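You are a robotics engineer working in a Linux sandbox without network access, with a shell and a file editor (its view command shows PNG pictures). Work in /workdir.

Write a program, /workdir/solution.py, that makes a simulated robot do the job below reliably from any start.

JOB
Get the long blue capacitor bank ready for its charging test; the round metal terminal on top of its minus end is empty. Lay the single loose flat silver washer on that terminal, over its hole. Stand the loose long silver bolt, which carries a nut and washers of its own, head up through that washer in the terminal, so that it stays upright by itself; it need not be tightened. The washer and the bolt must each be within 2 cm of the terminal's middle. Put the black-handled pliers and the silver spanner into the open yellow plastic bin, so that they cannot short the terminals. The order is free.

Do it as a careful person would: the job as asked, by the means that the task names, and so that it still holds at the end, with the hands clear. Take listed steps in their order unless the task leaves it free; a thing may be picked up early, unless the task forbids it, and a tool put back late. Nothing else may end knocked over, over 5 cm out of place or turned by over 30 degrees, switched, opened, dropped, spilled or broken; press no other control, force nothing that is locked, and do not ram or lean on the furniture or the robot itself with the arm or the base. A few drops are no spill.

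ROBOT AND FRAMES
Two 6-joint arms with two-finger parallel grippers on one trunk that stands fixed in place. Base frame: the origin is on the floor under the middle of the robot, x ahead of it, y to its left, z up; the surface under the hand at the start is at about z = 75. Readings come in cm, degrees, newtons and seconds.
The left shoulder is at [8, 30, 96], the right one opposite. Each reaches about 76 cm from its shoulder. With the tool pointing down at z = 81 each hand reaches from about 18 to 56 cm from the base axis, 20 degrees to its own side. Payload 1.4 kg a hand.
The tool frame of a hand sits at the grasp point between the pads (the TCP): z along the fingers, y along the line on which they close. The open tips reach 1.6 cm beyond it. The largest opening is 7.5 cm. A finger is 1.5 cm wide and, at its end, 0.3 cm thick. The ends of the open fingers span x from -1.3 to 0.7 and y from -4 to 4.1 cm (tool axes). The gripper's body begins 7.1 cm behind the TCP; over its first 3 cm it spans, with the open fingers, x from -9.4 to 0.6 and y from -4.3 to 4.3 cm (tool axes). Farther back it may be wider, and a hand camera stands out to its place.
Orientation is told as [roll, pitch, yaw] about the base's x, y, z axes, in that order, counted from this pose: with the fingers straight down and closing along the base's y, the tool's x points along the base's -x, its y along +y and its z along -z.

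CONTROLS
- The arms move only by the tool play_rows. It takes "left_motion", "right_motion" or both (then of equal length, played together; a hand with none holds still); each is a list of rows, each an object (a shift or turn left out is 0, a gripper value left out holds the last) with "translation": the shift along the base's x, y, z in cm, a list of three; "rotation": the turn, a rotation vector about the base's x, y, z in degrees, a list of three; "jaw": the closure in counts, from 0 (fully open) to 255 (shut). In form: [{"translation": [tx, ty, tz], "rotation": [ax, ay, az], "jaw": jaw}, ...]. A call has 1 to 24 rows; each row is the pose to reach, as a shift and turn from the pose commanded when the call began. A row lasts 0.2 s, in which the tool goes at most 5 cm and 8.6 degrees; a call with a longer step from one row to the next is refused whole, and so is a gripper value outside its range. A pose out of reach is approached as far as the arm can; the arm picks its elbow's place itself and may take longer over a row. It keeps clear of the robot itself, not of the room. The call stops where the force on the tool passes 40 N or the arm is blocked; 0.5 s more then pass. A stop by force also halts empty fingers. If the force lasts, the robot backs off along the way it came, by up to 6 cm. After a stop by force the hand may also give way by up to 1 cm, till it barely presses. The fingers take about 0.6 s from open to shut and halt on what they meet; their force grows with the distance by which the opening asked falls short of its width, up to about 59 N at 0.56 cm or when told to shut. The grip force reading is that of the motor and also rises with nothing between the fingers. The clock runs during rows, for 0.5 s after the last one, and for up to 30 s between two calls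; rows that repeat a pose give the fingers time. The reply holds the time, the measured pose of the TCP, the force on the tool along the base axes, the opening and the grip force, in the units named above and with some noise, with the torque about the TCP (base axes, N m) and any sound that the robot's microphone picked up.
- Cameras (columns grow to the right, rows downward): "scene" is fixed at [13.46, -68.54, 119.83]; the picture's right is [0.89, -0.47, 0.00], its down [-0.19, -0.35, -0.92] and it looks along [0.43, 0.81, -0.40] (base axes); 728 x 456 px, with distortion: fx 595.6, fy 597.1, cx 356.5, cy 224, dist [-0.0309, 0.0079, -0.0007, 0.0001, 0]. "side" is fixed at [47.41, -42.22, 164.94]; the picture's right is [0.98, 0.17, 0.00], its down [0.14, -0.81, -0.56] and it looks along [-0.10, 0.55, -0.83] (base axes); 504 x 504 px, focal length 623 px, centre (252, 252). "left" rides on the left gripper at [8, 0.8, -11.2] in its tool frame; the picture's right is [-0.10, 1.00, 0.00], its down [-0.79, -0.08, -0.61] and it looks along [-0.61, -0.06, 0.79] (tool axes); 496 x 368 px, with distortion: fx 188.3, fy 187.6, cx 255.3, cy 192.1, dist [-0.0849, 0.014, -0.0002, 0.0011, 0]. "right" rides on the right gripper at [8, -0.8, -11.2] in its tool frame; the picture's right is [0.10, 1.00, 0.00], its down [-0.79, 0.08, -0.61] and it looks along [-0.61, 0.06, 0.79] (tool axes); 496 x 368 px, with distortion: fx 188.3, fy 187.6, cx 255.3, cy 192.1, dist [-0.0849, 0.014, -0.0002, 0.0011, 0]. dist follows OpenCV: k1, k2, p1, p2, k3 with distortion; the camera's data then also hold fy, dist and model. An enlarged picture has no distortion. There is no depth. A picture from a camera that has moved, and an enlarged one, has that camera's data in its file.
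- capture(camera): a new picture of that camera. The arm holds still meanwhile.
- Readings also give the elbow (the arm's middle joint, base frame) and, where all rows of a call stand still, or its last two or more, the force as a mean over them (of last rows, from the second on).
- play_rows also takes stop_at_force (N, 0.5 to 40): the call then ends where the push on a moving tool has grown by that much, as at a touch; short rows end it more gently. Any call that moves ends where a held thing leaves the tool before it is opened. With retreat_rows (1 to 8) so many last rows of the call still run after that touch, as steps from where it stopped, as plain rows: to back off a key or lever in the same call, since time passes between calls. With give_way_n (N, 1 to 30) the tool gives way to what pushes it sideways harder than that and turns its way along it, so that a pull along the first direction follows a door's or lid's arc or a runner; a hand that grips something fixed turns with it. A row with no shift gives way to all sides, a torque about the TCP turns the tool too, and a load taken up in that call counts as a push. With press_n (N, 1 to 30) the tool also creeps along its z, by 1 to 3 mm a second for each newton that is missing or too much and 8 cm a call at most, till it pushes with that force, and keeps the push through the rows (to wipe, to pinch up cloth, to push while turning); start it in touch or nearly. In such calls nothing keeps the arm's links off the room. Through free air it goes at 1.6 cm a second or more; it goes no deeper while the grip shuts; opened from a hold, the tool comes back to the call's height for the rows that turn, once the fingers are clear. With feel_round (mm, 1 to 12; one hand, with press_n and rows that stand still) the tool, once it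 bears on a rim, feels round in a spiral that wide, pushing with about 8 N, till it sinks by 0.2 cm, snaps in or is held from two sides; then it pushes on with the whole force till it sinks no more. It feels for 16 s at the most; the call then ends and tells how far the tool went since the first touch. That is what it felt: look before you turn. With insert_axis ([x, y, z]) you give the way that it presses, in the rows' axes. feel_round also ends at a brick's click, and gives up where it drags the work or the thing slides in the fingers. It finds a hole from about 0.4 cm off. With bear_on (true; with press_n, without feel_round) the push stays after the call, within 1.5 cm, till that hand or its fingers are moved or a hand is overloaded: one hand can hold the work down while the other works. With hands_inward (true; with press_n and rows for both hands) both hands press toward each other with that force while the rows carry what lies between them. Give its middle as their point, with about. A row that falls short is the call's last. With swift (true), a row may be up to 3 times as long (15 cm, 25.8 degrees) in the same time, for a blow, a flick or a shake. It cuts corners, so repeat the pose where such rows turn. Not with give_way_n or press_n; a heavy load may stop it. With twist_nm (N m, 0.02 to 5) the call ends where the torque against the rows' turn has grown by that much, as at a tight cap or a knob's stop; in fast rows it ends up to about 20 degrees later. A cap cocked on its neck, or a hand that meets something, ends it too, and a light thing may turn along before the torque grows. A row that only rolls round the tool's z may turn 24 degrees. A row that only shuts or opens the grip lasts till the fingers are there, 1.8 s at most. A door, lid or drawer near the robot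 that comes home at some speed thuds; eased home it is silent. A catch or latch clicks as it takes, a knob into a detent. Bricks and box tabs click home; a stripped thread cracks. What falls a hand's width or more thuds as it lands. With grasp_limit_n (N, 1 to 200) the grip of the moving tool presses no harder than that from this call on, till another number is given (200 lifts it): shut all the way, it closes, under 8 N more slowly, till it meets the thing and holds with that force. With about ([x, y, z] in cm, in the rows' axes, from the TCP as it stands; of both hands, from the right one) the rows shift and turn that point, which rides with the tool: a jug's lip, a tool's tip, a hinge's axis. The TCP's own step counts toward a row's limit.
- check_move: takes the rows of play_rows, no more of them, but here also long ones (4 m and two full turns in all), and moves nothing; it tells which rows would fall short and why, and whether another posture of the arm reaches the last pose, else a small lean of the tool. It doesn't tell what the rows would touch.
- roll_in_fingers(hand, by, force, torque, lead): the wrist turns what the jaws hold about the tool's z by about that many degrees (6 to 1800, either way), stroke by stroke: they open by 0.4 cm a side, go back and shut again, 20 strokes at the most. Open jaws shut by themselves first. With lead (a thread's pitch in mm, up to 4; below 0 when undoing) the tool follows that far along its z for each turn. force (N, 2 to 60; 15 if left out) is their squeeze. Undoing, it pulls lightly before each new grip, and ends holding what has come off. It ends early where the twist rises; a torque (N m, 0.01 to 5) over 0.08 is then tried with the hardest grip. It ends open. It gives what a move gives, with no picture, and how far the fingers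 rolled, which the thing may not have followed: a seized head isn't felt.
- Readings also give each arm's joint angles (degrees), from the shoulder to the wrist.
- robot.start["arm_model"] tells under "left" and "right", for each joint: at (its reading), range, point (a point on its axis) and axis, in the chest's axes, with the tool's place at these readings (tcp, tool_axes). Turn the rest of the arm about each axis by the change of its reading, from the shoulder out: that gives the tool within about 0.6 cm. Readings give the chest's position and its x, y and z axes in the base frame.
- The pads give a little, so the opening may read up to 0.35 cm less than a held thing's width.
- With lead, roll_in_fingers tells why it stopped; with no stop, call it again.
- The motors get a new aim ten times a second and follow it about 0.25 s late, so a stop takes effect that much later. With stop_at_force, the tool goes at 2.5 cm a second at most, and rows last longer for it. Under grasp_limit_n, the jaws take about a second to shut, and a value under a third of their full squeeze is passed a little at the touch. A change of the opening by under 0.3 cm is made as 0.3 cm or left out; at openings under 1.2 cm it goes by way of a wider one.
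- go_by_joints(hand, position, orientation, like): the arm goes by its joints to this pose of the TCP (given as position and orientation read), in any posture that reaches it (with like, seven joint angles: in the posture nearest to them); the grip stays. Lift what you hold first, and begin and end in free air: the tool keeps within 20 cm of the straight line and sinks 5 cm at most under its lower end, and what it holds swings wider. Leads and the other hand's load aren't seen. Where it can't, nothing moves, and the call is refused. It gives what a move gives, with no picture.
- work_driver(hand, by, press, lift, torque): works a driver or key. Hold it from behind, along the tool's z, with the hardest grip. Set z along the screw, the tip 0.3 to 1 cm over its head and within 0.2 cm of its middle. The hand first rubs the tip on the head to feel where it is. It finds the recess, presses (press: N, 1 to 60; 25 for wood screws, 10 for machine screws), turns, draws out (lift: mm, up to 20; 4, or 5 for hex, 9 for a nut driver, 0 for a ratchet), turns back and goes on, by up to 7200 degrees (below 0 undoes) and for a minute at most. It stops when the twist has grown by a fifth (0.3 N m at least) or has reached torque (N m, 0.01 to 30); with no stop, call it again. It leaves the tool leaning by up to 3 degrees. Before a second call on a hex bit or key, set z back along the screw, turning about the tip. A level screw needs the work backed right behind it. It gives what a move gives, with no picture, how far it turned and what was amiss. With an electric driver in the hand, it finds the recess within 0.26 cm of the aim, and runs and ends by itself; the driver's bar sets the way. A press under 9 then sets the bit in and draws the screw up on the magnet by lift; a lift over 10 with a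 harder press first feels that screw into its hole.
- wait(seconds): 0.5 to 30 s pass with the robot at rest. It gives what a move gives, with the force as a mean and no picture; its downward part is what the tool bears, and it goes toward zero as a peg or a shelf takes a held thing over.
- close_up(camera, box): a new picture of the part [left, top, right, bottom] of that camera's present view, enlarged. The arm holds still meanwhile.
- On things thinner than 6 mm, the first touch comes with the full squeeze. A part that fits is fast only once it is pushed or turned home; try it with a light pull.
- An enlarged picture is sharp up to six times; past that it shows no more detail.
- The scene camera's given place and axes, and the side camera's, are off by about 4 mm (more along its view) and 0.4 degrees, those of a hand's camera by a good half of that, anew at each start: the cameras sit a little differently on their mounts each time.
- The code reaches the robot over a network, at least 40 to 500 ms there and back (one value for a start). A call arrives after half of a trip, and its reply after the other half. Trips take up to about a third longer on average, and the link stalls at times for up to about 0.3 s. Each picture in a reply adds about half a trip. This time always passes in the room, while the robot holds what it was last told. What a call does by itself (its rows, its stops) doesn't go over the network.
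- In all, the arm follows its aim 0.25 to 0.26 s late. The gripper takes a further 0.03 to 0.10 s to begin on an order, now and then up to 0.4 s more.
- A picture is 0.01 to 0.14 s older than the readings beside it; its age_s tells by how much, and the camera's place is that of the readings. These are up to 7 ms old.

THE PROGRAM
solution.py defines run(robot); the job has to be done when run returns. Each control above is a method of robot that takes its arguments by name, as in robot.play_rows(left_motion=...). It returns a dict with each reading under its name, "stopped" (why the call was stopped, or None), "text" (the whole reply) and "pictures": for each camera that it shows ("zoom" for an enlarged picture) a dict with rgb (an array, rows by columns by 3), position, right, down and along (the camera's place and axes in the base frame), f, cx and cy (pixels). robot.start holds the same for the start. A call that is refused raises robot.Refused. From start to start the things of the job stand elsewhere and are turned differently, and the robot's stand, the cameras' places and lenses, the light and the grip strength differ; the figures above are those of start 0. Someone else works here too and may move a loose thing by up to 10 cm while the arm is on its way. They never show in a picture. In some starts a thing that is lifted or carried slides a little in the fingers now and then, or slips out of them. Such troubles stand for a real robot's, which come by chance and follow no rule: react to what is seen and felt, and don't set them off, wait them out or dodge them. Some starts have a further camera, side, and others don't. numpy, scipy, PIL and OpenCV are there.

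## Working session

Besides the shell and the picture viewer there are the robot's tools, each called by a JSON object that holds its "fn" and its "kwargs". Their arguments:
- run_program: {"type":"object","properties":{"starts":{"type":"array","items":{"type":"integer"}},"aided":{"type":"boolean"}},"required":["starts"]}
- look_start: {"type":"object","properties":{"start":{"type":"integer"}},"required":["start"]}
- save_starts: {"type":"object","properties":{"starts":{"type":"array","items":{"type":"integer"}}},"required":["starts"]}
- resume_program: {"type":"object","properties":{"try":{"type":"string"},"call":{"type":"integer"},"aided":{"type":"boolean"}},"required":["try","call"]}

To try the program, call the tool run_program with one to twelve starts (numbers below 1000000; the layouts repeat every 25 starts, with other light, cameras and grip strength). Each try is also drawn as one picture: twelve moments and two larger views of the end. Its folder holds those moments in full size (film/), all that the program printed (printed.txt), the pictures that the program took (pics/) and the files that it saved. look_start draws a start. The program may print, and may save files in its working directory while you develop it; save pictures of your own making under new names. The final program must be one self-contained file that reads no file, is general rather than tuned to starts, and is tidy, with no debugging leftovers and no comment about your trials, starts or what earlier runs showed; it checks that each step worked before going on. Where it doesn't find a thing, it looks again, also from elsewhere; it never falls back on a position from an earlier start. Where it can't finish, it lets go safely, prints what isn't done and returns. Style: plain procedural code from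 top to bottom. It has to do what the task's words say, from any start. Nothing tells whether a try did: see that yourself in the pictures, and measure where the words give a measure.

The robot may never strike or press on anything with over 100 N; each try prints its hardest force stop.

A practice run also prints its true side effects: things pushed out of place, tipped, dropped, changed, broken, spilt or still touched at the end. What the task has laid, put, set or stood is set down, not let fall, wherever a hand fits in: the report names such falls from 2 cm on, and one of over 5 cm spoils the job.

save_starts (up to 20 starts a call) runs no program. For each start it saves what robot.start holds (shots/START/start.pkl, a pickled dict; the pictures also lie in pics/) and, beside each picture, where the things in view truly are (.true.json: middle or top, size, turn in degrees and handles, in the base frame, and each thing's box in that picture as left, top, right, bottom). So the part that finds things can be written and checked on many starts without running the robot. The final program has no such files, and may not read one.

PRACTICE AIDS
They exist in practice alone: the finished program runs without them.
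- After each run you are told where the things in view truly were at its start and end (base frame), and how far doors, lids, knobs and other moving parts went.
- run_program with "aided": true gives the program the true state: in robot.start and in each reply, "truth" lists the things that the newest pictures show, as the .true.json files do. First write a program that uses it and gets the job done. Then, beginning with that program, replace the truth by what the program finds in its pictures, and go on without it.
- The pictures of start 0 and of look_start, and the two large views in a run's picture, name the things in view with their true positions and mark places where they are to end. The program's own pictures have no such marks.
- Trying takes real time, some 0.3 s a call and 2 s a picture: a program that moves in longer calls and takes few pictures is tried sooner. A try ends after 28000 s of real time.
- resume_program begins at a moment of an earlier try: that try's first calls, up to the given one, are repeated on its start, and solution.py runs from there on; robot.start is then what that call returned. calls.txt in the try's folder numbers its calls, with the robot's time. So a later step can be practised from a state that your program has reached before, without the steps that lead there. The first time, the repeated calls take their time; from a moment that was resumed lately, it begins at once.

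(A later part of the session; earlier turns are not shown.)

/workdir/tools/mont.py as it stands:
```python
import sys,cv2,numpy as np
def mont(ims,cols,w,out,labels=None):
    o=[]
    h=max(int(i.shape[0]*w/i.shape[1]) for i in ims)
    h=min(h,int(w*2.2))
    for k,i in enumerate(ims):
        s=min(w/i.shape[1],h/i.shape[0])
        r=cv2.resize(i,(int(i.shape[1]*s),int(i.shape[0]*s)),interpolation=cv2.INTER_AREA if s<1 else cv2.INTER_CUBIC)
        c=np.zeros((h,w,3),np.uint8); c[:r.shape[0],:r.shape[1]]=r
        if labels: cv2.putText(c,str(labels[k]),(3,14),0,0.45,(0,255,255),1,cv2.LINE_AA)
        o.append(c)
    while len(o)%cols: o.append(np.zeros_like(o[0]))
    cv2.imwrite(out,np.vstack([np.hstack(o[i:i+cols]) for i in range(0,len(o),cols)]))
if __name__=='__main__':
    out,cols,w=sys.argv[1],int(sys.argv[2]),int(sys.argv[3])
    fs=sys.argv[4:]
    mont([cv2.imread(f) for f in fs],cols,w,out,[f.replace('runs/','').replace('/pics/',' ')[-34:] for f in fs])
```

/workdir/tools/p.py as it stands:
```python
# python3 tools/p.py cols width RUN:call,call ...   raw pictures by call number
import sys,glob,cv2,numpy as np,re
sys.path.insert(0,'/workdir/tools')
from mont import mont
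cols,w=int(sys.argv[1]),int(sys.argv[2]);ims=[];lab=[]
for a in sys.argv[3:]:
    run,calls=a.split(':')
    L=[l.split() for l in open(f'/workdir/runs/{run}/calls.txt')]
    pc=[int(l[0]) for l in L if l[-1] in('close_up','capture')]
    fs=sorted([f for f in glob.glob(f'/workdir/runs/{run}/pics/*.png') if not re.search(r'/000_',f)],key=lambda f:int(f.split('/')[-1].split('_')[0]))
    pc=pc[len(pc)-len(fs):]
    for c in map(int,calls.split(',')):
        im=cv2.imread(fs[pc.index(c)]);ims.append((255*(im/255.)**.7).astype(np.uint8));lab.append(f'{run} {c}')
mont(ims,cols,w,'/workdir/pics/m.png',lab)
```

{"fn": "run_program", "kwargs": {"starts": [19,20,21,22,23,24], "aided": true}}

```text
start 19: the program ran to its end; ended at 659 s after 374 calls; force stops 0; side effects: none; picture: runs/037_start19/film.png
truly, at the start (base frame, cm): washer middle [48.0, 10.0, 75.1], turned -90.0 degrees; supercapacitor bank middle [38.5, 34.9, 82.1], turned -82.0 degrees; minus terminal bolt middle [29.0, 25.0, 78.4], turned -90.0 degrees; pliers middle [33.8, 10.1, 75.6], turned 81.0 degrees; parts bin middle [48.0, -12.0, 81.2], turned -90.0 degrees; spanner middle [28.9, -12.7, 75.4], turned -102.0 degrees; minus terminal nut middle [29.0, 25.0, 76.5], turned to 90.0 degrees (shut 0.0, open 12470.0); marker pen middle [42.0, -34.0, 75.9], turned 7.0 degrees; minus terminal washer middle [29.0, 25.0, 75.8], slid to -0.02 (shut 0.0, open 4.3); pen middle [40.0, -41.0, 75.5], turned -6.0 degrees; glass fuse middle [52.0, -23.5, 75.3], turned -65.0 degrees; plus terminal washer middle [36.3, 50.6, 89.4], slid to -0.0 (shut 0.0, open 2.7); plus spring washer middle [36.3, 50.6, 89.6], slid to 0.03 (shut 0.0, open 2.8); plus terminal nut middle [36.3, 50.6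, 90.0], turned to 90.0 degrees (shut 0.0, open 7862.0); plus terminal bolt middle [36.3, 50.6, 91.1], turned -82.0 degrees; ceramic fuse middle [56.0, -24.7, 75.3], turned -105.0 degrees
truly, at the end (base frame, cm): washer middle [40.6, 18.3, 89.4], turned -88.0 degrees; supercapacitor bank middle [38.5, 34.9, 82.1], turned -82.0 degrees; minus terminal bolt middle [40.9, 18.4, 92.5], turned 108.0 degrees; pliers middle [47.5, -12.3, 76.4], turned 2.0 degrees; parts bin middle [48.0, -12.0, 81.2], turned -90.0 degrees; spanner middle [47.9, -13.6, 75.8], turned -180.0 degrees; minus terminal nut middle [40.9, 18.4, 90.6], turned to 90.0 degrees (shut 0.0, open 12470.0); minus spring washer middle [40.9, 18.4, 90.1], slid to 0.03 (shut 0.0, open 4.4); minus terminal washer middle [40.9, 18.4, 89.9], slid to -0.02 (shut 0.0, open 4.3); plus terminal bolt middle [36.3, 50.6, 91.1], turned -82.0 degrees; plus terminal nut middle [36.3, 50.6, 90.0], turned to 90.0 degrees (shut 0.0, open 7862.0); plus terminal washer middle [36.3, 50.6, 89.4], slid to -0.0 (shut 0.0, open 2.7); marker pen middle [42.0, -34.0, 75.9], turned 7.0 degrees; pen middle [40.0, -41.0, 75.5], turned -6.0 degrees; adapter minus wire middle [48.0, 36.6, 75.2]; adapter plus wire middle [46.4, 44.0, 75.4]
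truly, parts that move: minus terminal nut turns from 0 (shut) to 12470 (open) degrees: 90 at the start, 90 to 90 on the way, 90 at the end; minus terminal washer slides from 0 (shut) to 43 (open) mm: -0.2 at the start, -0.2 to -0.2 on the way, -0.2 at the end; plus terminal washer slides from 0 (shut) to 27 (open) mm: -0 at the start, -0 to -0 on the way, -0 at the end; plus spring washer slides from 0 (shut) to 28 (open) mm: 0.3 at the start, 0.3 to 0.3 on the way, 0.3 at the end; plus terminal nut turns from 0 (shut) to 7862 (open) degrees: 90 at the start, 90 to 90 on the way, 90 at the end; pliers handle turns from 0 (shut) to 34 (open) degrees: 5 at the start, -0 to 5 on the way, 0 at the end; black alligator clip lever turns from 0 (shut) to 38 (open) degrees: -0 at the start, -0 to -0 on the way, -0 at the end; multimeter range dial turns from 0 (shut) to 180 (open) degrees: 54 at the start, 54 to 54 on the way, 54 at the end
The job is done.

start 20: the program ran to its end; ended at 701 s after 401 calls; force stops 0; side effects: none; picture: runs/037_start20/film.png
truly, at the start (base frame, cm): washer middle [58.0, 10.0, 75.1], turned -90.0 degrees; supercapacitor bank middle [48.5, 34.9, 82.1], turned -82.0 degrees; minus terminal bolt middle [39.0, 25.0, 78.4], turned -90.0 degrees; pliers middle [43.8, 10.1, 75.6], turned 81.0 degrees; parts bin middle [58.0, -12.0, 81.2], turned -90.0 degrees; spanner middle [42.2, -13.7, 75.4], turned -93.0 degrees; minus terminal nut middle [39.0, 25.0, 76.5], turned to 90.0 degrees (shut 0.0, open 12470.0); minus terminal washer middle [39.0, 25.0, 75.8], slid to -0.02 (shut 0.0, open 4.3); marker pen middle [52.0, -34.0, 75.9], turned 7.0 degrees; pen middle [50.0, -41.0, 75.5], turned -6.0 degrees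; unmarked bare wire end middle [53.9, 25.4, 75.1], turned -90.0 degrees; plus terminal washer middle [46.3, 50.6, 89.4], slid to -0.0 (shut 0.0, open 2.7); plus spring washer middle [46.3, 50.6, 89.6], slid to 0.03 (shut 0.0, open 2.8); plus terminal nut middle [46.3, 50.6, 90.0], turned to 90.0 degrees (shut 0.0, open 7862.0); plus terminal bolt middle [46.3, 50.6, 91.1], turned -82.0 degrees; adapter minus wire middle [58.0, 36.6, 75.2]
truly, at the end (base frame, cm): washer middle [50.8, 18.3, 89.4], turned -90.0 degrees; supercapacitor bank middle [48.4, 34.9, 82.1], turned -82.0 degrees; minus terminal bolt middle [50.8, 18.3, 92.5], turned 22.0 degrees; pliers middle [57.4, -12.5, 76.4], turned 3.0 degrees; parts bin middle [58.0, -12.0, 81.2], turned -90.0 degrees; spanner middle [56.9, -13.7, 75.8], turned 179.0 degrees; plus terminal bolt middle [46.3, 50.6, 91.1], turned -82.0 degrees; plus terminal nut middle [46.3, 50.6, 90.0], turned to 90.0 degrees (shut 0.0, open 7862.0); plus spring washer middle [46.3, 50.6, 89.6], slid to 0.03 (shut 0.0, open 2.8); plus terminal washer middle [46.3, 50.6, 89.4], slid to -0.0 (shut 0.0, open 2.7); minus terminal nut middle [50.8, 18.3, 90.6], turned to 90.0 degrees (shut 0.0, open 12470.0); minus spring washer middle [50.8, 18.3, 90.1], slid to 0.03 (shut 0.0, open 4.4); minus terminal washer middle [50.8, 18.3, 89.9], slid to -0.02 (shut 0.0, open 4.3); pen middle [50.0, -41.0, 75.5], turned -6.0 degrees; marker pen middle [52.0, -34.0, 75.9], turned 7.0 degrees; unmarked bare wire end middle [53.9, 25.4, 75.1], turned -90.0 degrees
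truly, parts that move: minus terminal nut turns from 0 (shut) to 12470 (open) degrees: 90 at the start, 90 to 90 on the way, 90 at the end; minus terminal washer slides from 0 (shut) to 43 (open) mm: -0.2 at the start, -0.2 to -0.2 on the way, -0.2 at the end; plus terminal washer slides from 0 (shut) to 27 (open) mm: -0 at the start, -0 to -0 on the way, -0 at the end; plus spring washer slides from 0 (shut) to 28 (open) mm: 0.3 at the start, 0.3 to 0.3 on the way, 0.3 at the end; plus terminal nut turns from 0 (shut) to 7862 (open) degrees: 90 at the start, 90 to 90 on the way, 90 at the end; pliers handle turns from 0 (shut) to 34 (open) degrees: 5 at the start, -0 to 5 on the way, -0 at the end; black alligator clip lever turns from 0 (shut) to 38 (open) degrees: -0 at the start, -0 to -0 on the way, -0 at the end; minus spring washer slides from 0 (shut) to 44 (open) mm: 0.3 at the start, 0.3 to 0.3 on the way, 0.3 at the end
The job is done.

start 21: the program crashed; ended at 1201 s after 850 calls; force stops 0; side effects: minus bolt tipped; minus bolt was dropped, not set down; picture: runs/037_start21/film.png
truly, at the start (base frame, cm): washer middle [48.0, 5.0, 75.1], turned -90.0 degrees; supercapacitor bank middle [38.5, 29.9, 82.1], turned -82.0 degrees; minus terminal bolt middle [29.0, 20.0, 78.4], turned -90.0 degrees; pliers middle [33.8, 5.1, 75.6], turned 81.0 degrees; parts bin middle [48.0, -17.0, 81.2], turned -90.0 degrees; spanner middle [29.6, -16.2, 75.4], turned 89.0 degrees; marker pen middle [42.0, -39.0, 75.9], turned 7.0 degrees; minus terminal nut middle [29.0, 20.0, 76.5], turned to 90.0 degrees (shut 0.0, open 12470.0); minus terminal washer middle [29.0, 20.0, 75.8], slid to -0.02 (shut 0.0, open 4.3); plus terminal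 washer middle [36.3, 45.6, 89.4], slid to -0.0 (shut 0.0, open 2.7); plus spring washer middle [36.3, 45.6, 89.6], slid to 0.03 (shut 0.0, open 2.8); plus terminal nut middle [36.3, 45.6, 90.0], turned to 90.0 degrees (shut 0.0, open 7862.0); plus terminal bolt middle [36.3, 45.6, 91.1], turned -82.0 degrees; glass fuse middle [52.0, -28.5, 75.3], turned -65.0 degrees; pen middle [40.0, -46.0, 75.5], turned -6.0 degrees; ceramic fuse middle [56.0, -29.7, 75.3], turned -105.0 degrees
truly, at the end (base frame, cm): washer middle [40.9, 13.3, 89.4], turned -107.0 degrees; supercapacitor bank middle [38.5, 29.9, 82.1], turned -82.0 degrees; minus terminal bolt middle [32.4, 16.7, 76.1], turned -139.0 degrees; pliers middle [47.8, -17.0, 76.5], turned 1.0 degrees; parts bin middle [48.0, -17.0, 81.2], turned -90.0 degrees; spanner middle [47.6, -19.6, 75.8], turned -4.0 degrees; plus terminal bolt middle [36.3, 45.6, 91.1], turned -82.0 degrees; plus terminal nut middle [36.3, 45.6, 90.0], turned to 90.0 degrees (shut 0.0, open 7862.0); plus spring washer middle [36.3, 45.6, 89.6], slid to 0.03 (shut 0.0, open 2.8); plus terminal washer middle [36.3, 45.6, 89.4], slid to -0.0 (shut 0.0, open 2.7); fan rotor middle [29.6, 67.8, 85.8], turned to -0.0 degrees (shut 0.0, open 360.0); hand fan middle [29.6, 67.8, 83.1], turned 51.0 degrees; marker pen middle [42.0, -39.0, 75.9], turned 7.0 degrees; pen middle [40.0, -46.0, 75.5], turned -6.0 degrees; fan button middle [31.0, 66.7, 79.2], slid to -0.0 (shut 0.0, open 0.2); adapter plus wire middle [40.2, 57.2, 75.9]
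truly, parts that move: minus terminal nut turns from 0 (shut) to 12470 (open) degrees: 90 at the start, 90 to 90 on the way, 90 at the end; minus terminal washer slides from 0 (shut) to 43 (open) mm: -0.2 at the start, -0.2 to 0 on the way, 0 at the end; plus terminal washer slides from 0 (shut) to 27 (open) mm: -0 at the start, -0 to -0 on the way, -0 at the end; plus spring washer slides from 0 (shut) to 28 (open) mm: 0.3 at the start, 0.3 to 0.3 on the way, 0.3 at the end; plus terminal nut turns from 0 (shut) to 7862 (open) degrees: 90 at the start, 90 to 90 on the way, 90 at the end; pliers handle turns from 0 (shut) to 34 (open) degrees: 5 at the start, -0 to 5 on the way, 0.1 at the end; black alligator clip lever turns from 0 (shut) to 38 (open) degrees: -0 at the start, -0 to -0 on the way, -0 at the end; multimeter range dial turns from 0 (shut) to 180 (open) degrees: 54 at the start, 54 to 54 on the way, 54 at the end
Setback with the bolt: the left arm stopped: stopped in row 4 (left hand): the held thing left the tool; the commanded pose is now the measured one.
Setback with the bolt: the left camera does not find the bolt.
Setback with the bolt: the right camera does not find the bolt.
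Traceback (most recent call last):
  File "solution.py", line 1498, in run
    try:go(robot)
        ~~^^^^^^^
  File "solution.py", line 1493, in go
    elif not persist(stand_bolt, room.bolt, hands, room):
             ~~~~~~~^^^^^^^^^^^^^^^^^^^^^^^^^^^^^^^^^^^^
  File "solution.py", line 1480, in persist
    out=_persist(step,thing,hands,room);ck(thing.name,hands,room);return out
  File "solution.py", line 1359, in persist
    step(hand, room, thing)
    ~~~~^^^^^^^^^^^^^^^^^^^
  File "solution.py", line 1331, in stand_bolt
    find(hand, room, bolt)
    ~~~~^^^^^^^^^^^^^^^^^^
  File "solution.py", line 1053, in find
    for guess in guesses(hand, room, thing):
                 ~~~~~~~^^^^^^^^^^^^^^^^^^^
  File "solution.py", line 1048, in guesses
    yield from search(look_round(hand, room, thing, np.r_[spot, BENCH + thing.height]), thing, BENCH)[:2]
                      ~~~~~~~~~~^^^^^^^^^^^^^^^^^^^^^^^^^^^^^^^^^^^^^^^^^^^^^^^^^^^^^^
  File "solution.py", line 1030, in look_round
    travel(hand, vantage(hand, room, spot[None], swing))
    ~~~~~~^^^^^^^^^^^^^^^^^^^^^^^^^^^^^^^^^^^^^^^^^^^^^^
  File "solution.py", line 291, in travel
    move(hand, *up[1:], *across, *down, step=step)
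    ~~~~^^^^^^^^^^^^^^^^^^^^^^^^^^^^^^^^^^^^^^^^^^
  File "solution.py", line 277, in move
    play(hand, rows + poses[-1:])
    ~~~~^^^^^^^^^^^^^^^^^^^^^^^^^
  File "solution.py", line 254, in play
    hand.reading = hand.robot.play_rows(**{hand.name + "_motion": rows}, **options)
                   ~~~~~~~~~~~~~~~~~~~~^^^^^^^^^^^^^^^^^^^^^^^^^^^^^^^^^^^^^^^^^^^^
  File "solution.py", line 1396, in g
    if CALLS[0]>CAP[0]:raise RuntimeError('call cap')
                       ^^^^^^^^^^^^^^^^^^^^^^^^^^^^^^
RuntimeError: call cap

start 22: the program ran to its end; ended at 633 s after 355 calls; force stops 0; side effects: none; picture: runs/037_start22/film.png
truly, at the start (base frame, cm): washer middle [48.0, 10.0, 75.1], turned -90.0 degrees; supercapacitor bank middle [38.5, 34.9, 82.1], turned -82.0 degrees; minus terminal bolt middle [29.0, 25.0, 78.4], turned -90.0 degrees; pliers middle [33.8, 10.1, 75.6], turned 81.0 degrees; parts bin middle [48.0, -12.0, 81.2], turned -90.0 degrees; spanner middle [31.2, -16.8, 75.4], turned -80.0 degrees; minus terminal nut middle [29.0, 25.0, 76.5], turned to 90.0 degrees (shut 0.0, open 12470.0); marker pen middle [42.0, -34.0, 75.9], turned 7.0 degrees; minus terminal washer middle [29.0, 25.0, 75.8], slid to -0.02 (shut 0.0, open 4.3); pen middle [40.0, -41.0, 75.5], turned -6.0 degrees; glass fuse middle [52.0, -23.5, 75.3], turned -65.0 degrees; plus terminal washer middle [36.3, 50.6, 89.4], slid to -0.0 (shut 0.0, open 2.7); plus spring washer middle [36.3, 50.6, 89.6], slid to 0.03 (shut 0.0, open 2.8); plus terminal nut middle [36.3, 50.6, 90.0], turned to 90.0 degrees (shut 0.0, open 7862.0); ceramic fuse middle [56.0, -24.7, 75.3], turned -105.0 degrees; plus terminal bolt middle [36.3, 50.6, 91.1],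 turned -82.0 degrees
truly, at the end (base frame, cm): washer middle [40.7, 18.4, 89.4], turned -101.0 degrees; supercapacitor bank middle [38.5, 34.9, 82.1], turned -82.0 degrees; minus terminal bolt middle [40.8, 18.3, 92.5], turned 108.0 degrees; pliers middle [47.6, -12.1, 76.3], turned 1.0 degrees; parts bin middle [48.0, -12.0, 81.2], turned -90.0 degrees; spanner middle [47.3, -14.4, 75.8], turned 179.0 degrees; minus terminal nut middle [40.8, 18.3, 90.6], turned to 90.0 degrees (shut 0.0, open 12470.0); minus spring washer middle [40.8, 18.3, 90.1], slid to 0.03 (shut 0.0, open 4.4); minus terminal washer middle [40.8, 18.3, 89.9], slid to -0.02 (shut 0.0, open 4.3); plus terminal bolt middle [36.3, 50.6, 91.1], turned -82.0 degrees; plus terminal nut middle [36.3, 50.6, 90.0], turned to 90.0 degrees (shut 0.0, open 7862.0); plus terminal washer middle [36.3, 50.6, 89.4], slid to -0.0 (shut 0.0, open 2.7); marker pen middle [42.0, -34.0, 75.9], turned 7.0 degrees; pen middle [40.0, -41.0, 75.5], turned -6.0 degrees; adapter minus wire middle [48.0, 36.6, 75.2]; adapter plus wire middle [46.4, 44.0, 75.4]
truly, parts that move: minus terminal nut turns from 0 (shut) to 12470 (open) degrees: 90 at the start, 90 to 90 on the way, 90 at the end; minus terminal washer slides from 0 (shut) to 43 (open) mm: -0.2 at the start, -0.2 to -0.2 on the way, -0.2 at the end; plus terminal washer slides from 0 (shut) to 27 (open) mm: -0 at the start, -0 to -0 on the way, -0 at the end; plus spring washer slides from 0 (shut) to 28 (open) mm: 0.3 at the start, 0.3 to 0.3 on the way, 0.3 at the end; plus terminal nut turns from 0 (shut) to 7862 (open) degrees: 90 at the start, 90 to 90 on the way, 90 at the end; pliers handle turns from 0 (shut) to 34 (open) degrees: 5 at the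 start, -0 to 5 on the way, 0.2 at the end; black alligator clip lever turns from 0 (shut) to 38 (open) degrees: -0 at the start, -0 to -0 on the way, -0 at the end; multimeter range dial turns from 0 (shut) to 180 (open) degrees: 54 at the start, 54 to 54 on the way, 54 at the end
The job is done.

start 23: the program ran to its end; ended at 687 s after 462 calls; force stops 0; side effects: none; picture: runs/037_start23/film.png
truly, at the start (base frame, cm): washer middle [53.0, 10.0, 75.1], turned -90.0 degrees; supercapacitor bank middle [43.5, 34.9, 82.1], turned -82.0 degrees; minus terminal bolt middle [34.0, 25.0, 78.4], turned -90.0 degrees; pliers middle [38.8, 10.1, 75.6], turned 81.0 degrees; parts bin middle [55.3, -10.9, 81.2], turned -82.0 degrees; spanner middle [34.2, -12.2, 75.4], turned 101.0 degrees; minus terminal nut middle [34.0, 25.0, 76.5], turned to 90.0 degrees (shut 0.0, open 12470.0); minus terminal washer middle [34.0, 25.0, 75.8], slid to -0.02 (shut 0.0, open 4.3); marker pen middle [47.0, -34.0, 75.9], turned 7.0 degrees; pen middle [45.0, -41.0, 75.5], turned -6.0 degrees; glass fuse middle [57.0, -23.5, 75.3], turned -65.0 degrees; plus terminal washer middle [41.3, 50.6, 89.4], slid to -0.0 (shut 0.0, open 2.7); plus spring washer middle [41.3, 50.6, 89.6], slid to 0.03 (shut 0.0, open 2.8); plus terminal nut middle [41.3, 50.6, 90.0], turned to 90.0 degrees (shut 0.0, open 7862.0); plus terminal bolt middle [41.3, 50.6, 91.1], turned -82.0 degrees; unmarked bare wire end middle [48.9, 25.4, 75.1], turned -90.0 degrees
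truly, at the end (base frame, cm): washer middle [45.9, 18.3, 89.4], turned -90.0 degrees; supercapacitor bank middle [43.4, 34.9, 82.1], turned -82.0 degrees; minus terminal bolt middle [45.8, 18.3, 92.5], turned 110.0 degrees; pliers middle [55.4, -10.9, 76.5], turned 12.0 degrees; parts bin middle [55.3, -10.8, 81.2], turned -82.0 degrees; spanner middle [55.6, -12.4, 75.8], turned 8.0 degrees; plus terminal bolt middle [41.3, 50.6, 91.1], turned -82.0 degrees; minus terminal nut middle [45.8, 18.3, 90.6], turned to 90.0 degrees (shut 0.0, open 12470.0); minus spring washer middle [45.8, 18.3, 90.1], slid to 0.03 (shut 0.0, open 4.4); minus terminal washer middle [45.8, 18.3, 89.9], slid to -0.02 (shut 0.0, open 4.3); plus terminal nut middle [41.3, 50.6, 90.0], turned to 90.0 degrees (shut 0.0, open 7862.0); plus spring washer middle [41.3, 50.6, 89.6], slid to 0.03 (shut 0.0, open 2.8); plus terminal washer middle [41.3, 50.6, 89.4], slid to -0.0 (shut 0.0, open 2.7); marker pen middle [47.0, -34.0, 75.9], turned 7.0 degrees; pen middle [45.0, -41.0, 75.5], turned -6.0 degrees; unmarked bare wire end middle [48.9, 25.4, 75.1], turned -90.0 degrees
truly, parts that move: minus terminal nut turns from 0 (shut) to 12470 (open) degrees: 90 at the start, 90 to 90 on the way, 90 at the end; minus terminal washer slides from 0 (shut) to 43 (open) mm: -0.2 at the start, -0.2 to -0.2 on the way, -0.2 at the end; plus terminal washer slides from 0 (shut) to 27 (open) mm: -0 at the start, -0 to -0 on the way, -0 at the end; plus spring washer slides from 0 (shut) to 28 (open) mm: 0.3 at the start, 0.3 to 0.3 on the way, 0.3 at the end; plus terminal nut turns from 0 (shut) to 7862 (open) degrees: 90 at the start, 90 to 90 on the way, 90 at the end; pliers handle turns from 0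 (shut) to 34 (open) degrees: 5 at the start, -0 to 5 on the way, 0 at the end; black alligator clip lever turns from 0 (shut) to 38 (open) degrees: -0 at the start, -0 to -0 on the way, -0 at the end; multimeter range dial turns from 0 (shut) to 180 (open) degrees: 54 at the start, 54 to 54 on the way, 54 at the end
Setback with the spanner: the spanner cannot be seen in the expected place.
The job is done.

start 24: the program ran to its end; ended at 555 s after 360 calls; force stops 0; side effects: none; picture: runs/037_start24/film.png
truly, at the start (base frame, cm): washer middle [48.0, 5.0, 75.1], turned -90.0 degrees; supercapacitor bank middle [38.5, 29.9, 82.1], turned -82.0 degrees; minus terminal bolt middle [29.0, 20.0, 78.4], turned -90.0 degrees; pliers middle [33.8, 5.1, 75.6], turned 81.0 degrees; parts bin middle [48.3, -15.0, 81.2], turned -88.0 degrees; spanner middle [31.9, -17.4, 75.4], turned 99.0 degrees; marker pen middle [42.0, -39.0, 75.9], turned 7.0 degrees; minus terminal nut middle [29.0, 20.0, 76.5], turned to 90.0 degrees (shut 0.0, open 12470.0); plus terminal washer middle [36.3, 45.6, 89.4], slid to -0.0 (shut 0.0, open 2.7); plus spring washer middle [36.3, 45.6, 89.6], slid to 0.03 (shut 0.0, open 2.8); plus terminal nut middle [36.3, 45.6, 90.0], turned to 90.0 degrees (shut 0.0, open 7862.0); minus terminal washer middle [29.0, 20.0, 75.8], slid to -0.02 (shut 0.0, open 4.3); plus terminal bolt middle [36.3, 45.6, 91.1], turned -82.0 degrees; glass fuse middle [52.0, -28.5, 75.3], turned -65.0 degrees; pen middle [40.0, -46.0, 75.5], turned -6.0 degrees; ceramic fuse middle [56.0, -29.7, 75.3], turned -105.0 degrees
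truly, at the end (base frame, cm): washer middle [40.9, 13.3, 89.4], turned -99.0 degrees; supercapacitor bank middle [38.5, 29.9, 82.1], turned -82.0 degrees; minus terminal bolt middle [40.9, 13.3, 92.5], turned 103.0 degrees; pliers middle [48.1, -15.1, 76.5], turned 5.0 degrees; parts bin middle [48.3, -15.0, 81.2], turned -88.0 degrees; spanner middle [48.2, -17.6, 75.8], turned -2.0 degrees; plus terminal bolt middle [36.3, 45.6, 91.1], turned -82.0 degrees; plus terminal nut middle [36.3, 45.6, 90.0], turned to 90.0 degrees (shut 0.0, open 7862.0); plus terminal washer middle [36.3, 45.6, 89.4], slid to -0.0 (shut 0.0, open 2.7); minus terminal nut middle [40.9, 13.3, 90.6], turned to 90.0 degrees (shut 0.0, open 12470.0); minus spring washer middle [40.9, 13.3, 90.1], slid to 0.03 (shut 0.0, open 4.4); minus terminal washer middle [40.9, 13.3, 89.9], slid to -0.02 (shut 0.0, open 4.3); marker pen middle [42.0, -39.0, 75.9], turned 7.0 degrees; pen middle [40.0, -46.0, 75.5], turned -6.0 degrees; adapter plus wire middle [46.4, 39.0, 75.4]; adapter minus wire middle [48.0, 31.6, 75.2]
truly, parts that move: minus terminal nut turns from 0 (shut) to 12470 (open) degrees: 90 at the start, 90 to 90 on the way, 90 at the end; plus terminal washer slides from 0 (shut) to 27 (open) mm: -0 at the start, -0 to -0 on the way, -0 at the end; plus spring washer slides from 0 (shut) to 28 (open) mm: 0.3 at the start, 0.3 to 0.3 on the way, 0.3 at the end; plus terminal nut turns from 0 (shut) to 7862 (open) degrees: 90 at the start, 90 to 90 on the way, 90 at the end; minus terminal washer slides from 0 (shut) to 43 (open) mm: -0.2 at the start, -0.2 to -0.2 on the way, -0.2 at the end; pliers handle turns from 0 (shut) to 34 (open) degrees: 5 at the start, -0 to 5 on the way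, 0.1 at the end; black alligator clip lever turns from 0 (shut) to 38 (open) degrees: -0 at the start, -0 to -0 on the way, -0 at the end; multimeter range dial turns from 0 (shut) to 180 (open) degrees: 54 at the start, 54 to 54 on the way, 54 at the end
The job is done.
```

```bash
cd /workdir && grep -n -A30 'checkpoint washer' runs/037_start21/log.txt | cut -c1-220 | head -50; grep -h ' seat\|HOLDS' runs/037_start19/log.txt runs/037_start20/log.txt
```

```text
59:checkpoint washer call 240
60-  243 bolt ok   0.59 [28.67 19.92 74.98  0.02  0.    0.    0.  ] d [-0.16 -0.08 -0.02  0.  ] w 7.5 tip [26.95 20.81 99.26] [29.0, 20.0, 78.4] -90.0 0
61-  plan [  0.  -77.7  10.    0.    0.    0.    0.    0.   63.6   0.    0. ] 1.2
62-  247 bolt ok   0.62 [28.74 19.84 75.04  0.02  0.    0.    0.  ] d [ 0.06 -0.08  0.07  0.  ] w 3.25 tip [28.8  20.37 85.41] [29.0, 20.0, 78.4] -90.0 0
63-     settle 3 [-0.02  0.01  0.04]
64-  252 bolt ok   0.65 [28.85 19.77 74.93  0.02 -0.01  0.    0.  ] d [ 0.11 -0.07 -0.11  0.  ] w 3.25 tip [28.78 20.24 81.91] [29.0, 20.0, 78.4] -90.0 0
65-     settle 7 [-0.04 -0.02 -0.  ]
66-  261 bolt ok   0.66 [28.92 19.81 74.97  0.02 -0.01  0.    0.  ] d [0.07 0.04 0.04 0.  ] w 3.25 tip [28.87 20.13 80.04] [29.0, 20.0, 78.4] -90.0 0
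67-     settle 2 [ 0.04 -0.    0.02]
68-  269 bolt held 0.62 0.63 [28.94 19.83 74.92  0.01 -0.02 -0.    0.  ] w 1.61 in [0.93 0.05 6.71] [29.0, 20.0, 78.4] 0
69-  273 bolt held 0.63 0.63 [28.89 19.85 77.96  0.02 -0.01 -0.04  0.  ] w 1.61 in [0.92 0.04 6.61] [29.0, 20.0, 81.3] 0
70-  plan [ 0.   0.   0.  64.1  0.   0. ] 1.1
71-   call 274 play_rows stopped: stopped in row 4 (left hand): the held thing left the tool; the commanded pose is now the measured one
72-Setback with the bolt: the left arm stopped: stopped in row 4 (left hand): the held thing left the tool; the commanded pose is now the measured one.
73-  287 bolt MISS 0.12 [27.26 19.51 75.03 -0.    0.01 -0.04  0.  ] d [-1.46 -0.47  0.03  0.  ] w 7.5 tip [26.88 20.77 99.32] [32.4, 16.7, 76.1] -139.0 95
74-  290 bolt MISS 0.24 [41.23 13.11 88.52 -0.1  -0.    0.    0.  ] d [ 0.4  -0.32 -0.97  0.  ] w 7.5 tip [ 39.34  14.16 100.41] [32.4, 16.7, 76.1] -139.0 95
75-  300 bolt MISS 0.31 [41.51 12.9  87.84 -0.11  0.06  0.    0.  ] d [ 0.68 -0.44 -1.21  0.  ] w 7.5 tip [39.3  14.17 99.87] [32.4, 16.7, 76.1] -139.0 95
76-  303 bolt MISS 0.20 [54.45 40.57 88.74 -0.07 -0.07  0.    0.  ] d [-0.71  0.74 -0.3   0.  ] w 7.5 tip [ 51.73  39.08 100.02] [32.4, 16.7, 76.1] -139.0 95
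77-  312 bolt MISS 0.10 [39.58 32.06 75.02 -0.07  0.1   0.    0.  ] d [-0.09 -0.44  0.02  0.  ] w 7.5 tip [37.5  32.26 99.46] [32.4, 16.7, 76.1] -139.0 95
78-  315 bolt MISS 0.09 [38.15 14.17 74.96 -0.04  0.03  0.    0.  ] d [-0.19 -0.5  -0.04  0.  ] w 7.5 tip [28.69 16.89 99.34] [32.4, 16.7, 76.1] -139.0 95
79-  324 bolt MISS 0.14 [50.86 11.83 74.94 -0.01  0.02  0.    0.  ] d [-0.14  0.33 -0.06  0.  ] w 7.5 tip [45.71 13.59 99.44] [32.4, 16.7, 76.1] -139.0 95
80-  327 bolt MISS 0.10 [27.33 26.21 74.95 -0.02 -0.02  0.    0.  ] d [-0.01  0.37 -0.05  0.  ] w 7.5 tip [25.89 26.06 99.34] [32.4, 16.7, 76.1] -139.0 95
81-  336 bolt MISS 0.10 [40.93 57.16 74.97  0.02  0.    0.    0.  ] d [-0.73 -0.   -0.03  0.  ] w 7.5 tip [38.01 54.3  99.44] [32.4, 16.7, 76.1] -139.0 95
82-  339 bolt MISS 0.11 [41.21 56.85 74.73  0.02 -0.04  0.    0.  ] d [-1.62 -0.48 -0.27  0.  ] w 7.5 tip [38.85 54.66 99.54] [32.4, 16.7, 76.1] -139.0 95
83-  348 bolt MISS 0.09 [37.3  20.94 74.97 -0.08 -0.01  0.    0.  ] d [-0.2   1.11 -0.03  0.  ] w 7.5 tip [29.07 21.31 99.36] [32.4, 16.7, 76.1] -139.0 95
84-  351 bolt MISS 0.13 [54.39 18.85 75.44  0.02  0.03  0.    0.  ] d [1.89 0.52 0.44 0.  ] w 7.5 tip [47.41 19.53 99.61] [32.4, 16.7, 76.1] -139.0 95
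85-  360 bolt MISS 0.03 [40.18  2.93 75.05 -0.02 -0.01  0.    0.  ] d [-0.32 -1.24  0.05  0.  ] w 7.5 tip [37.47  6.63 99.  ] [32.4, 16.7, 76.1] -139.0 95
86-  363 bolt MISS 0.09 [31.72 14.91 74.91 -0.02 -0.01  0.    0.  ] d [-0.78  0.41 -0.09  0.  ] w 7.5 tip [30.91 15.28 99.25] [32.4, 16.7, 76.1] -139.0 95
87-  372 bolt MISS 0.33 [47.99 43.19 74.35 -0.1  -0.07  0.    0.  ] d [ 0.49  0.36 -0.65  0.  ] w 7.5 tip [43.71 41.63 98.92] [32.4, 16.7, 76.1] -139.0 95
88-  375 bolt MISS 0.18 [63.88 43.19 75.08  0.06 -0.02  0.    0.  ] d [-0.12  0.19  0.08  0.  ] w 7.5 tip [53.76 40.78 99.49] [32.4, 16.7, 76.1] -139.0 95
89-  386 bolt MISS 0.09 [54.9  51.8  74.94 -0.03 -0.03  0.    0.  ] d [-1.6   0.47 -0.06  0.  ] w 7.5 tip [48.81 48.07 99.6 ] [32.4, 16.7, 76.1] -139.0 95
  231 seat 0.53 0.39 [41.11 18.51 89.52] [-0.13 -0.05] [41.0, 18.4, 89.4]
  239 seat 0.46 0.35 [40.96 18.51 89.54] [-0.01 -0.08] [40.9, 18.4, 89.4]
  243 seat 0.49 0.35 [40.95 18.59 89.63] [-0.02 -0.08] [40.9, 18.4, 89.4]
  281 seat 0.56 0.40 [40.96 18.4  89.54] [-0.02 -0.03] [40.9, 18.4, 89.4]
  298 seat 0.56 0.35 [41.27 18.37 89.57] [-0.31  0.07] [41.2, 18.3, 89.4]
HOLDS True [-0.04 -0.01 -0.09] [ 0.01 -0.06 -0.04]
  260 seat 0.55 0.49 [51.05 18.31 89.26] [ 0.03 -0.02] [50.8, 18.4, 89.4]
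  264 seat 0.57 0.39 [50.87 18.25 89.43] [ 0.03 -0.01] [50.8, 18.4, 89.4]
  305 seat 0.59 0.26 [50.94 18.2  89.44] [-0.02  0.03] [50.8, 18.4, 89.4]
HOLDS True [ 0.02  0.04 -0.07] [0.13 0.13 0.11]
```

View /workdir/runs/037_start21/film.png

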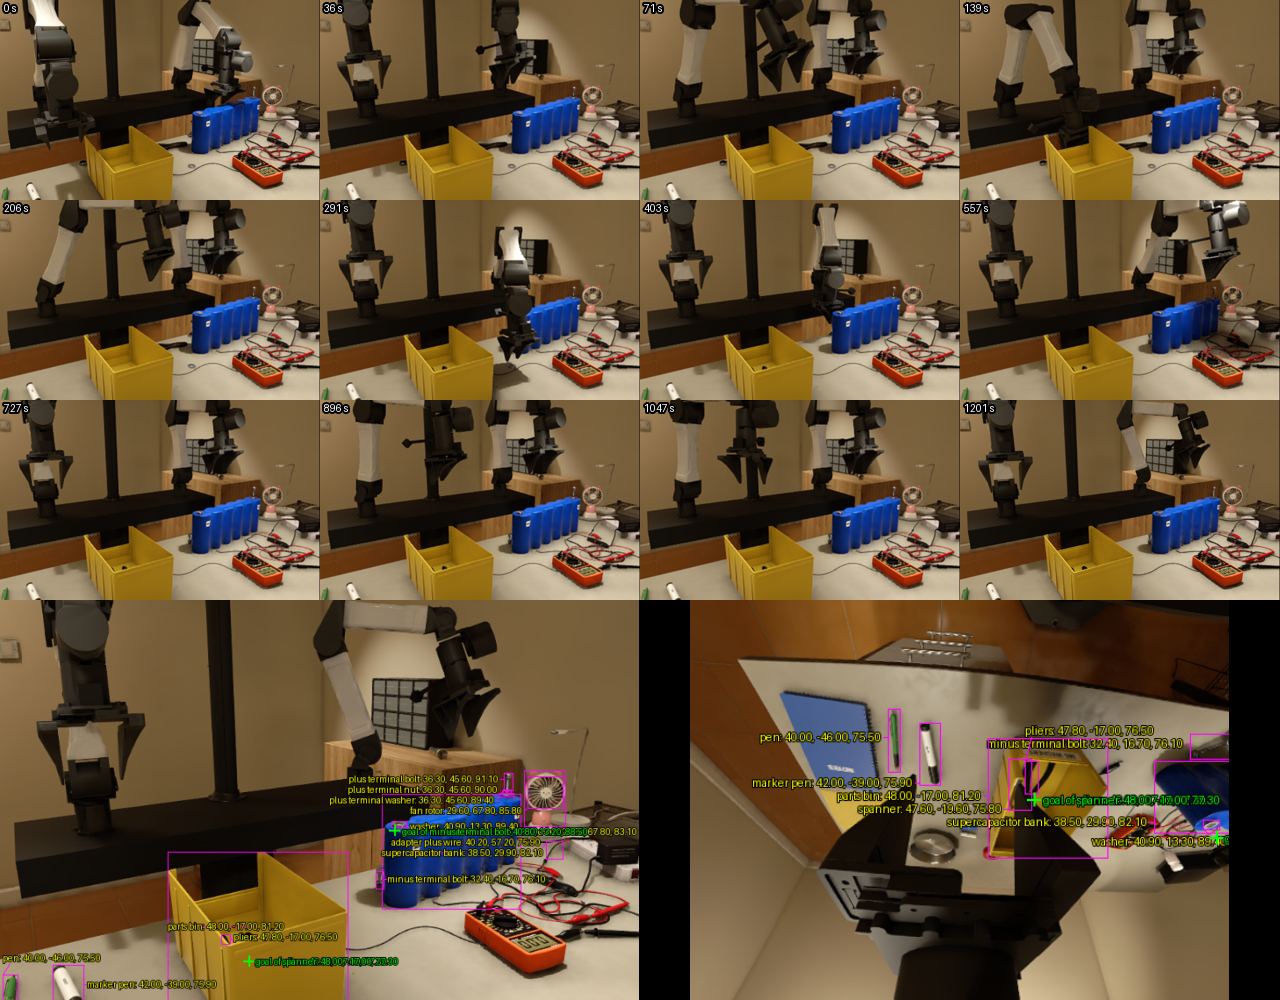

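```bash
cd /workdir && cat dev/lib.py && python3 tools/p.py 3 520 037_start21:287,306,309,315,363,269
```

```text
import sys,pickle,glob,os
sys.path.insert(0,'/workdir/tools')
from mont import mont
src=''.join(open(f).read() for f in sorted(glob.glob('/workdir/src/[a-y]_*.py')))
exec(compile(src,'SRC','exec'))
open('/tmp/SRC.py','w').write(src)
np.set_printoptions(precision=2,suppress=True,linewidth=200)
def load(run):
    d=pickle.load(open(f'/workdir/runs/{run}/log.pkl','rb'))
    d['T']={t['name']:t for t in (d.get('truth') or [])}
    if run[:3] in('007','008'):
        for v in d['views']: v.centre=v.centre-0.5
    hs={}
    for v in d['views']:
        if v.hand is not None: v.hand=hs.setdefault(v.hand.name,v.hand)
    d['hands']=hs
    return d
RUNS=['007_start1','007_start5','007_start6','008_start3','008_start8','008_start11','008_start14','008_start17']
def tagged(d,tag): return [v for v in d['views'] if v.tag==tag]

def show(ims,cols,w,labels=None,out='/workdir/pics/m.png'):
    ims=[np.ascontiguousarray(i[...,::-1] if i.ndim==3 else np.dstack([i]*3)) for i in ims]
    mont(ims,cols,w,out,labels)
def bright(v,g=0.55): return (255*(v.rgb/255.)**g).astype(np.uint8)
def dots(im,px,col=(255,0,0),r=1):
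    for p in np.reshape(px,(-1,2)):
        if abs(p).max()<5000: cv2.circle(im,(int(round(p[0]*16)),int(round(p[1]*16))),int(r*16),col,-1,cv2.LINE_AA,4)
    return im
def cal(r): return pickle.load(open(f'/tmp/{r}.pkl','rb'))
```

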